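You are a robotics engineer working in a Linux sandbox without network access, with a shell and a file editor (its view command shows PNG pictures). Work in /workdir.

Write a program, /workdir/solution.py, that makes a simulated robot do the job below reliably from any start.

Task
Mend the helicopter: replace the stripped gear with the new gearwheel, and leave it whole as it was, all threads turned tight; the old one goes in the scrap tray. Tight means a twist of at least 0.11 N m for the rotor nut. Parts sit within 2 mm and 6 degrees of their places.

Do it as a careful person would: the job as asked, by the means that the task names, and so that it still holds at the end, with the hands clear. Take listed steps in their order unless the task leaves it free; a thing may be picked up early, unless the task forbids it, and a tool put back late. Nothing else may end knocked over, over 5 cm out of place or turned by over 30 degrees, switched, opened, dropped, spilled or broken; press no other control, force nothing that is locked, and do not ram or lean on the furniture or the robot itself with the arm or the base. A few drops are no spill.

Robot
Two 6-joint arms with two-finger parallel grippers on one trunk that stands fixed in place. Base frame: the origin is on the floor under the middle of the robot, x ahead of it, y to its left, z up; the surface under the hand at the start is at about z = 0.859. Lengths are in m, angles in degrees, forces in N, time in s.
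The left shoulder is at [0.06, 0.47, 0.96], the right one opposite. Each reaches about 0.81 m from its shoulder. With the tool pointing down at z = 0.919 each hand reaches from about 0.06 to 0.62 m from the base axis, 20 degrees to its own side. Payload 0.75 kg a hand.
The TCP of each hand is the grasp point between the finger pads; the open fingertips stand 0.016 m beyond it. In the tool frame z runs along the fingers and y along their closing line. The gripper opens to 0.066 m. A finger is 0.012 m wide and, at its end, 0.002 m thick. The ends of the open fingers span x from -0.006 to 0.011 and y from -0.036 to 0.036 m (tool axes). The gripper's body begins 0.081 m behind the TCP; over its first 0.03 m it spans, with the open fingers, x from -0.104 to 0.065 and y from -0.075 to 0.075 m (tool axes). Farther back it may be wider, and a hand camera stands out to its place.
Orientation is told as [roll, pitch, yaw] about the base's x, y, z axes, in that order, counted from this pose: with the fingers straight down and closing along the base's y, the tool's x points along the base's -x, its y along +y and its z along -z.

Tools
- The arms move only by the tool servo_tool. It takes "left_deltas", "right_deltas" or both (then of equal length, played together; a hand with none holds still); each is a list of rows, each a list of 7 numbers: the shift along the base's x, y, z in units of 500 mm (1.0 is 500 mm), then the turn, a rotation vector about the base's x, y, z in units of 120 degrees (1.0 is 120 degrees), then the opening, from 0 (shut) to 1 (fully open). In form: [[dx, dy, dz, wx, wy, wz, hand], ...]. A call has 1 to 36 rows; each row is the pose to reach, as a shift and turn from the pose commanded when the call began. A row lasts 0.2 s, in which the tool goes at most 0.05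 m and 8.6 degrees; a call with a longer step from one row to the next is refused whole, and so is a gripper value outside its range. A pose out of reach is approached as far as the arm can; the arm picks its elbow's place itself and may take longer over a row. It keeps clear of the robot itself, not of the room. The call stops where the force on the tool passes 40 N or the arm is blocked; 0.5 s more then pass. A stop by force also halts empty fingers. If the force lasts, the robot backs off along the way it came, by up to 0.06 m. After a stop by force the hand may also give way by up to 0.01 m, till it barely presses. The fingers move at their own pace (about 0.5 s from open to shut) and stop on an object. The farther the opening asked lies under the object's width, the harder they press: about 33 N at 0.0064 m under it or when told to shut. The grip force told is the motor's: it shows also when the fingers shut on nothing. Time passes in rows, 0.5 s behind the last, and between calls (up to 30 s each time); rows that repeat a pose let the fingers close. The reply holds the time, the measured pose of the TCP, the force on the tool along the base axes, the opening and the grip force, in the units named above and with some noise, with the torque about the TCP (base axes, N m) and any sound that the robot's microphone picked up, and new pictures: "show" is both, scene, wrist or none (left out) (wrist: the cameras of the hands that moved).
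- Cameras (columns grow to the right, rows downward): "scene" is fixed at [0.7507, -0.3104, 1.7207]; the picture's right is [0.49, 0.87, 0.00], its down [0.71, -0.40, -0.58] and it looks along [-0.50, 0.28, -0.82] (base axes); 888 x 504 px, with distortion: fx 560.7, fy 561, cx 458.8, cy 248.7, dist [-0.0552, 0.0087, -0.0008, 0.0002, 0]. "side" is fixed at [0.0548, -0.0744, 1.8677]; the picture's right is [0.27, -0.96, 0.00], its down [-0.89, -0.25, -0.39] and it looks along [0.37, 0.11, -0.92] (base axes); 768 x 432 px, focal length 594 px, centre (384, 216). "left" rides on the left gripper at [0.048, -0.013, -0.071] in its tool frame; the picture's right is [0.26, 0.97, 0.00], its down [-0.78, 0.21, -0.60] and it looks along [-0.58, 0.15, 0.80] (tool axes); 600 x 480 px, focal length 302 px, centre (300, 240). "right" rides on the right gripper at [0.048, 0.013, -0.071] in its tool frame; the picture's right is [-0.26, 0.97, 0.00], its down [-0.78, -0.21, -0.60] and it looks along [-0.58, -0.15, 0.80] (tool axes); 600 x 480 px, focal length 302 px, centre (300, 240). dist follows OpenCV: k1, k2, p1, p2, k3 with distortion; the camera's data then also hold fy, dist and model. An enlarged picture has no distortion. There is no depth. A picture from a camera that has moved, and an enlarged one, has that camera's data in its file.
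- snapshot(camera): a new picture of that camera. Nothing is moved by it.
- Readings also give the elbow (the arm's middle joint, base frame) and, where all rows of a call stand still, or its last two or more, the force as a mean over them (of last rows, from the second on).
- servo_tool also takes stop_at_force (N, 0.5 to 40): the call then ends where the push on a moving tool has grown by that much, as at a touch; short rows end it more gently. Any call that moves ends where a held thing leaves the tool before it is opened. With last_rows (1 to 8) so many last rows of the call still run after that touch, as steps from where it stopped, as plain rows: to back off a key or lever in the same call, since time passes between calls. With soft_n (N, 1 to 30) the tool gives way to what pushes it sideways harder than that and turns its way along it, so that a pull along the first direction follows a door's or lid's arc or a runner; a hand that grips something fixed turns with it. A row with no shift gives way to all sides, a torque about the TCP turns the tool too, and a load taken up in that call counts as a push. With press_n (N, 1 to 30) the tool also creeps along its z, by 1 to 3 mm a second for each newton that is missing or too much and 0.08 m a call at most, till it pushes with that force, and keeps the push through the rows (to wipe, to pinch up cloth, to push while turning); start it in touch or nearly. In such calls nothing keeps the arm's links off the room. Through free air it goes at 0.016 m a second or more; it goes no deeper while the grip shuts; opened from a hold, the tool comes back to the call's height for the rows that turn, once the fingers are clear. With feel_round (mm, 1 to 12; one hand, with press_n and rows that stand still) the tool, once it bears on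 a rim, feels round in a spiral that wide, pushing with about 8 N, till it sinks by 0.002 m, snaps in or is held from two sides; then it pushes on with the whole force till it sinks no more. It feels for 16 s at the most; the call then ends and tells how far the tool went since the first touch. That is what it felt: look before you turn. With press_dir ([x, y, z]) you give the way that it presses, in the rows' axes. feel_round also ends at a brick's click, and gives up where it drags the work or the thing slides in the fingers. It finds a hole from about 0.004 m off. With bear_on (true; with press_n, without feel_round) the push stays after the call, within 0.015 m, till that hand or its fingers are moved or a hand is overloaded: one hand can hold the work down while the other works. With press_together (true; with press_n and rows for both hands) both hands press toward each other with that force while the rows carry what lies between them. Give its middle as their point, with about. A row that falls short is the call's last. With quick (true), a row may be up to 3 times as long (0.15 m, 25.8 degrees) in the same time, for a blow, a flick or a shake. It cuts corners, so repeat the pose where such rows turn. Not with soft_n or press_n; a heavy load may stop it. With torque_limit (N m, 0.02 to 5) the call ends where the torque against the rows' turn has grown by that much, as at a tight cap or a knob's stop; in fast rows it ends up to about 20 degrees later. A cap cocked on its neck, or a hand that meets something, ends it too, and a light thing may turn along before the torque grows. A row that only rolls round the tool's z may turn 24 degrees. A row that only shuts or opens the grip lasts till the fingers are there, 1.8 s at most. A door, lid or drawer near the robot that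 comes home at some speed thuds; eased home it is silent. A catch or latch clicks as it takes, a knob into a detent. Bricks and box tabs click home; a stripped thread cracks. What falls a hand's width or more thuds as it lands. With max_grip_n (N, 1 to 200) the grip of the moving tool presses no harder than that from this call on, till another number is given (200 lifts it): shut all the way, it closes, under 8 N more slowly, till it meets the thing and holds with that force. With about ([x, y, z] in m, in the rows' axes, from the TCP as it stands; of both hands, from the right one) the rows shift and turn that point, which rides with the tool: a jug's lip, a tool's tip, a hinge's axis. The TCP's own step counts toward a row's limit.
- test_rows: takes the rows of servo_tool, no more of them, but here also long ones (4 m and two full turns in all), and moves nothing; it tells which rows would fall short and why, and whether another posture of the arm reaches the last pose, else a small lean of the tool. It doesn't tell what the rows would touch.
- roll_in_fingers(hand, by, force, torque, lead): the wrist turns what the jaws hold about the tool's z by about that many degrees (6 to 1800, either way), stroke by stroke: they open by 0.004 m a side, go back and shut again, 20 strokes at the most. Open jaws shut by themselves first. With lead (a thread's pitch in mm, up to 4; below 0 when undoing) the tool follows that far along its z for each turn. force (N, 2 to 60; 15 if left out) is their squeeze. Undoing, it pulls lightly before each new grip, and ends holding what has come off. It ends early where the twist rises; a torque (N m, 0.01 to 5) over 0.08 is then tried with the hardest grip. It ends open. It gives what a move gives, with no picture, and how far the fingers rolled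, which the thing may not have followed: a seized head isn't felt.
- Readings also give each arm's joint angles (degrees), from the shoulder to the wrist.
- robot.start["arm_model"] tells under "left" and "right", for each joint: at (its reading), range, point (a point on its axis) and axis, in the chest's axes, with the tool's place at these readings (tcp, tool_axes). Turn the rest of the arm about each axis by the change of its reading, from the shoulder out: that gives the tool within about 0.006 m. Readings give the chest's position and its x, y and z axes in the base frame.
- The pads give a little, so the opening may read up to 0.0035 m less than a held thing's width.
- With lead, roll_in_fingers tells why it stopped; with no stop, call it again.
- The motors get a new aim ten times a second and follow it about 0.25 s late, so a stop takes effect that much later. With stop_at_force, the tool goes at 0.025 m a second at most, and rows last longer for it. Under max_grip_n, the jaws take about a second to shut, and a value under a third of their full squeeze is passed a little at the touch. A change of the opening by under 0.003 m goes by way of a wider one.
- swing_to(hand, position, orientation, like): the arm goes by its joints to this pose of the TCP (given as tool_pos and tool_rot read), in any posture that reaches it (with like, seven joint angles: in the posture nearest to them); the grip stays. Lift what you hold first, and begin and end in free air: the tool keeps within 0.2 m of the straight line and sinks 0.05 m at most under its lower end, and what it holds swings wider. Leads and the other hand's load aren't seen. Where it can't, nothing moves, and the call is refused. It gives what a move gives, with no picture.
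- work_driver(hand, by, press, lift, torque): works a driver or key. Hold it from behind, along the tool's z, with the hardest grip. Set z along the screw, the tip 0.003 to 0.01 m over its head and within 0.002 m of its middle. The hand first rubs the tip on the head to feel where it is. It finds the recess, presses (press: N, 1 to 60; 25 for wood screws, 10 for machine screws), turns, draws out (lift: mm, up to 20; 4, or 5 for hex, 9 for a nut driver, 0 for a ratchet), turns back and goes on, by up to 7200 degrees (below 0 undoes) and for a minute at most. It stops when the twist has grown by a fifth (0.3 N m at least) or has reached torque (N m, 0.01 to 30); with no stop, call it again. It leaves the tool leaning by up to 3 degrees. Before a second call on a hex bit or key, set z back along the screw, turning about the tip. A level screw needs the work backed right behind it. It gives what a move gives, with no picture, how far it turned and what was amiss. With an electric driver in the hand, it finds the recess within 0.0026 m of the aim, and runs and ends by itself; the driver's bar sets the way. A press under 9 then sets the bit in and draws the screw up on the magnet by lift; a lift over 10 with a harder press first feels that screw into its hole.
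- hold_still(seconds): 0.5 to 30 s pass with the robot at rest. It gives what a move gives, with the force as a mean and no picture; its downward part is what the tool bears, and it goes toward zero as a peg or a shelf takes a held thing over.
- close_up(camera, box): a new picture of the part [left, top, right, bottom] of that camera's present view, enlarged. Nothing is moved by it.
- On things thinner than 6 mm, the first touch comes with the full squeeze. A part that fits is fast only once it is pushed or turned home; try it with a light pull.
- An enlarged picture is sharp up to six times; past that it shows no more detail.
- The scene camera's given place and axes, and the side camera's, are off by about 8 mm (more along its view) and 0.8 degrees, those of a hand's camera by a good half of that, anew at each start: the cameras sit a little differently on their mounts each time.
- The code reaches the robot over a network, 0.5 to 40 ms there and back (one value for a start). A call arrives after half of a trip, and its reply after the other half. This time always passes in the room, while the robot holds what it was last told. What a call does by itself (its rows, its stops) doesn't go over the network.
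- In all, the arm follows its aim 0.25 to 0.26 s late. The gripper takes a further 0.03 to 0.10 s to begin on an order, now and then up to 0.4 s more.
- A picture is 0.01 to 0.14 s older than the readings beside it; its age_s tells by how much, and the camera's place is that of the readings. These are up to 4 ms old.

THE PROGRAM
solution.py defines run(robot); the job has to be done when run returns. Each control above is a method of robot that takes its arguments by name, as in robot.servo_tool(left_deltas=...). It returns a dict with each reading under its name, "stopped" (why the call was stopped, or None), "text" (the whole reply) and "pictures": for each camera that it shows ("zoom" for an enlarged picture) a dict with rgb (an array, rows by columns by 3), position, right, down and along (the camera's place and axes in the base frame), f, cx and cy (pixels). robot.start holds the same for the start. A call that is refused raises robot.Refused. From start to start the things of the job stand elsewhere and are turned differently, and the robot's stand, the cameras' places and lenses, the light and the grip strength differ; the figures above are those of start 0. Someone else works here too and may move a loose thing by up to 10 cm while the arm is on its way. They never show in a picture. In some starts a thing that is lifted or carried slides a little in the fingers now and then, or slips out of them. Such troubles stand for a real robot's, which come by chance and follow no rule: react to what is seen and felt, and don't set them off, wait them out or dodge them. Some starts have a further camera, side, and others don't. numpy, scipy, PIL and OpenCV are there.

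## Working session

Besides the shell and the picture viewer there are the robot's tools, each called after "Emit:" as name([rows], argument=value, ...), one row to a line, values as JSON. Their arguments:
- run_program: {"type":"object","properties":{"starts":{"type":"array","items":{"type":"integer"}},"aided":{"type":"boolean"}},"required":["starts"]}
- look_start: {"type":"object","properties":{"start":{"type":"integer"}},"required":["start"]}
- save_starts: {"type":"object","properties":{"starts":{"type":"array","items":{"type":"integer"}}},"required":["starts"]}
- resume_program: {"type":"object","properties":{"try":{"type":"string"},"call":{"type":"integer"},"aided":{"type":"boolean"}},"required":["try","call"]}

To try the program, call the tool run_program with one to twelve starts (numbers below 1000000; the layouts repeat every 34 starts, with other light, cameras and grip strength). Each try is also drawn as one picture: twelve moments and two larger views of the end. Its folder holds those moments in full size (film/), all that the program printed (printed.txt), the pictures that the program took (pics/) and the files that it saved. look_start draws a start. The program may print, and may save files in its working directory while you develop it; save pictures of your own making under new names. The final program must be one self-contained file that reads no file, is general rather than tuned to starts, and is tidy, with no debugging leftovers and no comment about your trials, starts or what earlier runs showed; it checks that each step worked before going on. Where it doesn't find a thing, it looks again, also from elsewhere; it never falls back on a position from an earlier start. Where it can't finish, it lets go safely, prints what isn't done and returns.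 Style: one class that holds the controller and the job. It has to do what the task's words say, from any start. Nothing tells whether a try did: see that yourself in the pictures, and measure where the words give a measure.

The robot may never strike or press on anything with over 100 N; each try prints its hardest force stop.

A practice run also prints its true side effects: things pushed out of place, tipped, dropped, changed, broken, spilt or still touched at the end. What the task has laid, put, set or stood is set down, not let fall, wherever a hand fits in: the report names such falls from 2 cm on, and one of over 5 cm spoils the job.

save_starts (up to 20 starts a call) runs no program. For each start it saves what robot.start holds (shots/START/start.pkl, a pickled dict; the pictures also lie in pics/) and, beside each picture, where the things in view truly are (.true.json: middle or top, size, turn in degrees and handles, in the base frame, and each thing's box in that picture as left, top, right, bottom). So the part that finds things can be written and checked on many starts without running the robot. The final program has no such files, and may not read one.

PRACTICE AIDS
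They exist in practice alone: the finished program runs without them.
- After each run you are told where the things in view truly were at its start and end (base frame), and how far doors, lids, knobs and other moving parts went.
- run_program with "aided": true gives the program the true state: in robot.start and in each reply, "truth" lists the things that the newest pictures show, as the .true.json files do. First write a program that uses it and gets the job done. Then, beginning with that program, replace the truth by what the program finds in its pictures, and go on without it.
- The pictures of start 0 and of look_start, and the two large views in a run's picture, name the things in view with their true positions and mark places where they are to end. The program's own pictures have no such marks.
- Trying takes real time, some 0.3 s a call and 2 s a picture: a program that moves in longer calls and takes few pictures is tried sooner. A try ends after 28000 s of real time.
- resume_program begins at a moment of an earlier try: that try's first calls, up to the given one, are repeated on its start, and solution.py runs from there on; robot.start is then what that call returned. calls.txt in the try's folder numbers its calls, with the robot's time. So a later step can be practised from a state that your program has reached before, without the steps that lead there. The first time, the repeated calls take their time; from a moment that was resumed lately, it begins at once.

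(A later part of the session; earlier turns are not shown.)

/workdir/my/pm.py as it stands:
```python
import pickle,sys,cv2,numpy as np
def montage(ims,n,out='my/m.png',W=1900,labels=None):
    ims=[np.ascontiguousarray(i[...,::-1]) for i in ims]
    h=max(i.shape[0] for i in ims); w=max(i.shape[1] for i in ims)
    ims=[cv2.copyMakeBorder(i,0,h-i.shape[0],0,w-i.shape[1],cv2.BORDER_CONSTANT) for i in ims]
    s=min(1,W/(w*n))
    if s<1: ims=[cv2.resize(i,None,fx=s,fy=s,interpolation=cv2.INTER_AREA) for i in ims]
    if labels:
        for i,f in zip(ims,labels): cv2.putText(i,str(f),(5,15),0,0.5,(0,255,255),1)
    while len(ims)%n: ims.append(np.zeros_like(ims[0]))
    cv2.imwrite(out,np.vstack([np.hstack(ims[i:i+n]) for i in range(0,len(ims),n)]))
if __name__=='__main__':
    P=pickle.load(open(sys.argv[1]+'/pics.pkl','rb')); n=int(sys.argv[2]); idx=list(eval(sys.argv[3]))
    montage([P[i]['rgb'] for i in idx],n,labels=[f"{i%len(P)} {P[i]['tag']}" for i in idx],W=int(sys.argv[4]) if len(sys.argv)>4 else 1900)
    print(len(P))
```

View /workdir/my/m.png

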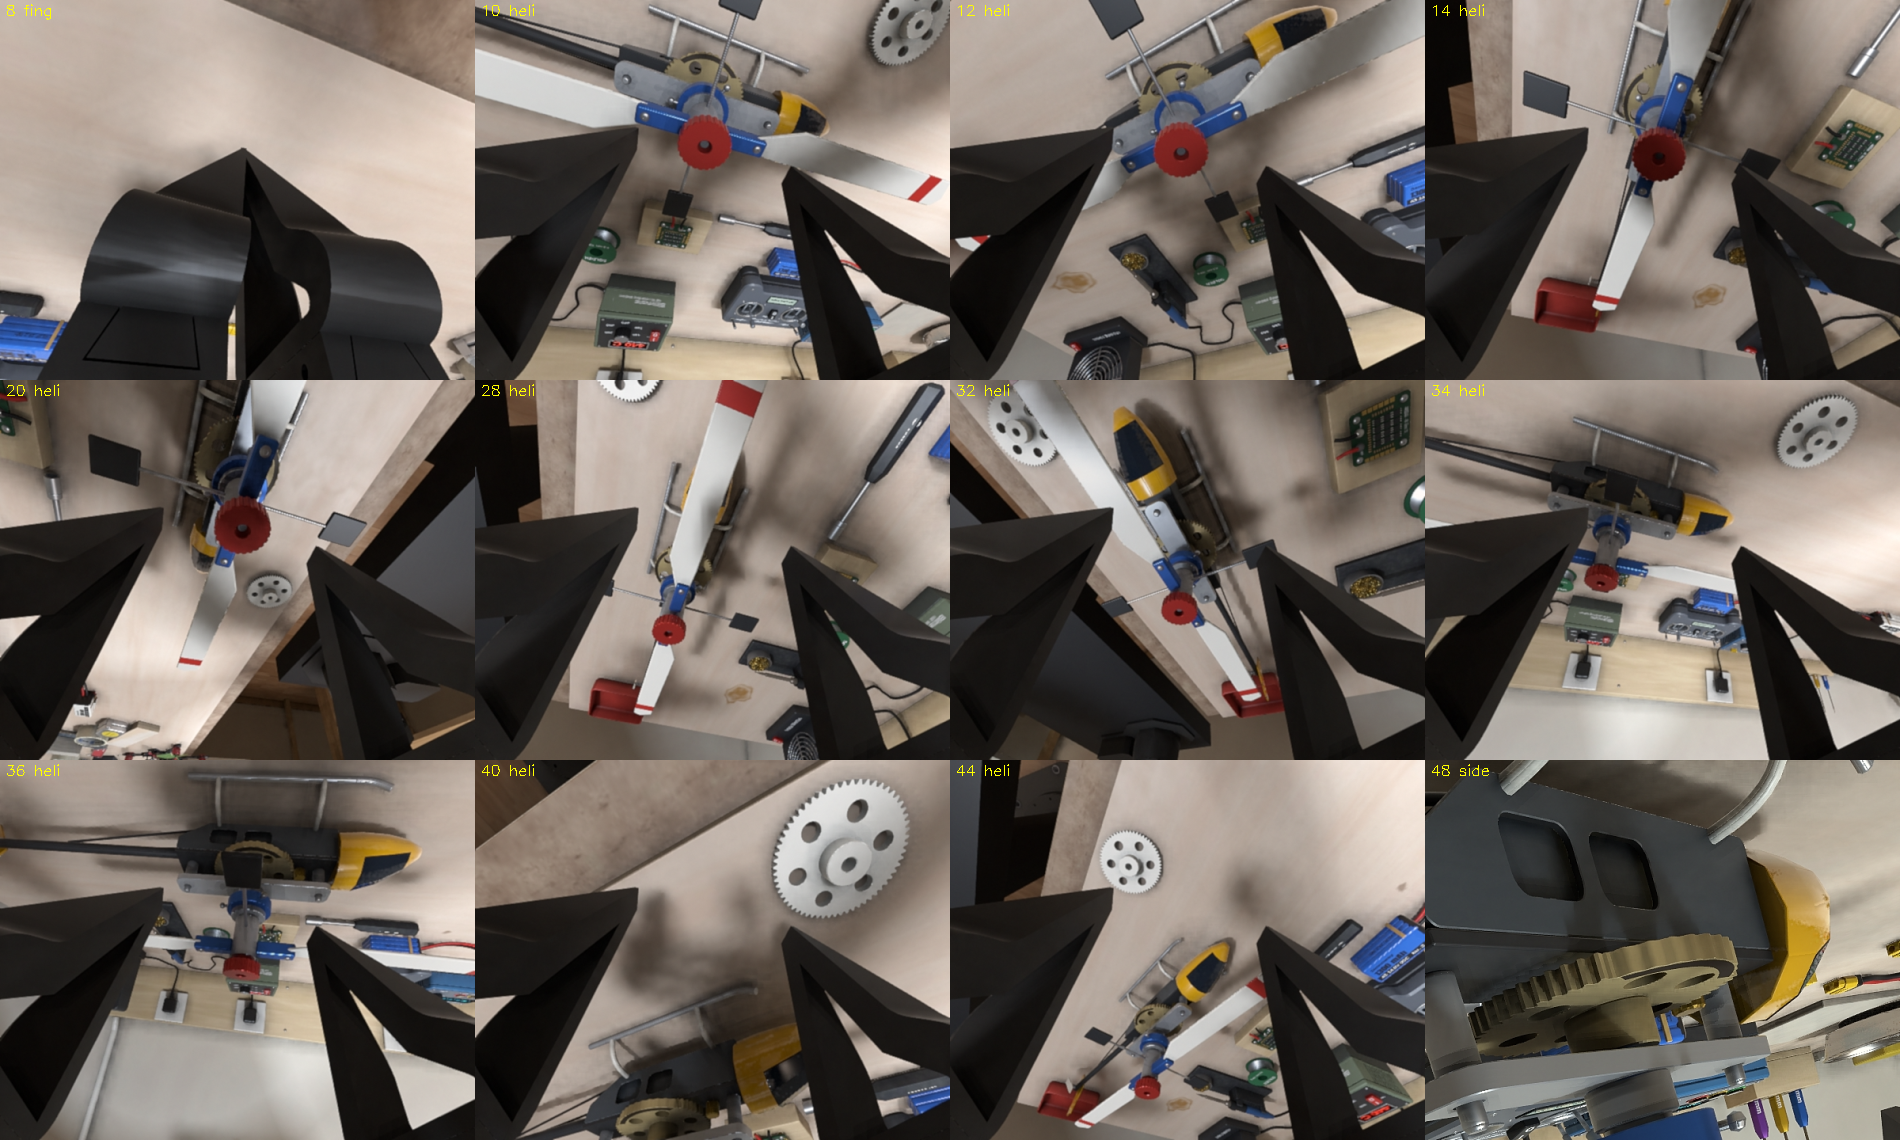

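```bash
cd /workdir && python3 - <<'E'
import pickle
G=pickle.load(open('my/G1.pkl','rb')); 
for g in G:
    if isinstance(g,dict): print({k:round(float(v),2) for k,v in g.items()})
    else: print(type(g),len(g))
E
```

```text
<class 'list'> 44
{'skx': 39.98, 'skr': 2.47, 'bz': 41.69, 'br': 4.15, 'nr': 12.7, 'nh': 3.25, 'nz': 136.33, 'hr': 8.98, 'gx': 4.72, 'gy': 35.68, 'gz1': 128.16, 'gz0': 119.76, 'blz': 124.18, 'bl0': 6.45, 'bl1': 15.44, 'st0': 150.54, 'st1': 160.91, 'fz': 109.92, 'fr': 0.0, 'p0': 53.98, 'p1': 77.98, 'py': 9.39, 'pz': 111.24, 'sr': 16.78, 'sz1': 94.66, 'sz0': 86.19, 'sfr': 13.34, 'brx': 10.12, 'bry': 60.0, 'brz': 74.76, 'gr': 30.24, 'gz': 54.16, 'fx': 15.0, 'fzz': 50.0}
```

```bash
cd /workdir && python3 - <<'E'
import pickle,numpy as np
L=pickle.load(open('runs/007_start0/log.pkl','rb'))
seen=set()
for n,name,k,r in L:
    if name not in seen:
        seen.add(name); print(name,list(r.keys())); print('   ',r['text'][:300].replace('\n',' | '))
P=pickle.load(open('runs/007_start0/pics.pkl','rb'))
print({k:v for k,v in P[10].items() if k not in('rgb','read')})
E
python3 my/pm.py runs/007_start0 3 '[41,47,49,51,53,55,57,59,61]'
```

```text
swing_to ['stopped', 'text', 'clock', 'left_tool_pos', 'left_tool_rot', 'left_wrist_force', 'left_wrist_torque', 'left_width', 'left_grip_force', 'left_joint angles', 'left_elbow', 'right_tool_pos', 'right_tool_rot', 'right_wrist_force', 'right_wrist_torque', 'right_width', 'right_grip_force', 'right_joint angles', 'right_elbow', 'chest position', 'chest axes', 'truth']
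    clock: 1.8 | left_tool_pos: [0.367, 0.4782, 0.9414] | left_tool_rot: [0.1, 1.5, 0.1] | left_wrist_force: [6.5, 0.0, 0.4] | left_wrist_torque: [0.03, 0.02, 0.09] | left_width: 0.0661 | left_grip_force: 0.0 | left_joint angles: [-1.4, -4.0, 0.0, 118.1, -0.1, 67.4, -1.4] | left_elbow: [0.0989, 0.4705, 1.2635] | right_to
servo_tool ['stopped', 'text', 'clock', 'left_tool_pos', 'left_tool_rot', 'left_wrist_force', 'left_mean force', 'left_wrist_torque', 'left_width', 'left_grip_force', 'left_joint angles', 'left_elbow', 'right_tool_pos', 'right_tool_rot', 'right_wrist_force', 'right_mean force', 'right_wrist_torque', 'right_width', 'right_grip_force', 'right_joint angles', 'right_elbow', "left joints allow a turn about the tool's z of", 'chest position', 'chest axes', 'truth']
    clock: 3.1 | left_tool_pos: [0.3667, 0.4786, 0.9414] | left_tool_rot: [0.1, 1.4, 0.0] | left_wrist_force: [6.3, -0.9, 0.5] | left_mean force: [6.89, -0.6, 0.25] | left_wrist_torque: [-0.05, 0.08, 0.13] | left_width: 0.0661 | left_grip_force: 0.2 | left_joint angles: [-1.5, -4.1, 0.0, 118.2, -0.1, 67.4, -1.5] | left_e
snapshot ['stopped', 'text', 'taken', 'truth']
    taken
close_up ['stopped', 'text', '2.00 times; it has an f, cx and cy of its own', 'truth']
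    2.00 times; it has an f, cx and cy of its own
hold_still ['stopped', 'text', 'clock', 'left_tool_pos', 'left_tool_rot', 'left_wrist_force', 'left_mean force', 'left_wrist_torque', 'left_width', 'left_grip_force', 'left_joint angles', 'left_elbow', 'right_tool_pos', 'right_tool_rot', 'right_wrist_force', 'right_mean force', 'right_wrist_torque', 'right_width', 'right_grip_force', 'right_joint angles', 'right_elbow', 'chest position', 'chest axes', 'truth']
    clock: 15.6 | left_tool_pos: [0.4485, 0.1205, 1.0436] | left_tool_rot: [0.9, 0.9, -0.1] | left_wrist_force: [-11.1, 9.6, -5.1] | left_mean force: [-10.96, 10.2, -5.88] | left_wrist_torque: [-0.05, -0.06, -0.1] | left_width: 0.0658 | left_grip_force: 0.1 | left_joint angles: [42.0, 41.4, 0.0, 29.6, 0.0, 110.3, 41.8]
{'position': array([0.4022, 0.1068, 1.1152]), 'right': array([-0.2516,  0.9676,  0.0188]), 'down': array([0.7859, 0.1929, 0.5876]), 'along': array([ 0.5649,  0.1626, -0.809 ]), 'f': 301.7, 'cx': 300.0, 'cy': 240.0, 'age_s': 0.135, 'n': 21, 'cam': 'left', 'kind': 'left', 'tag': 'heli'}
66
```

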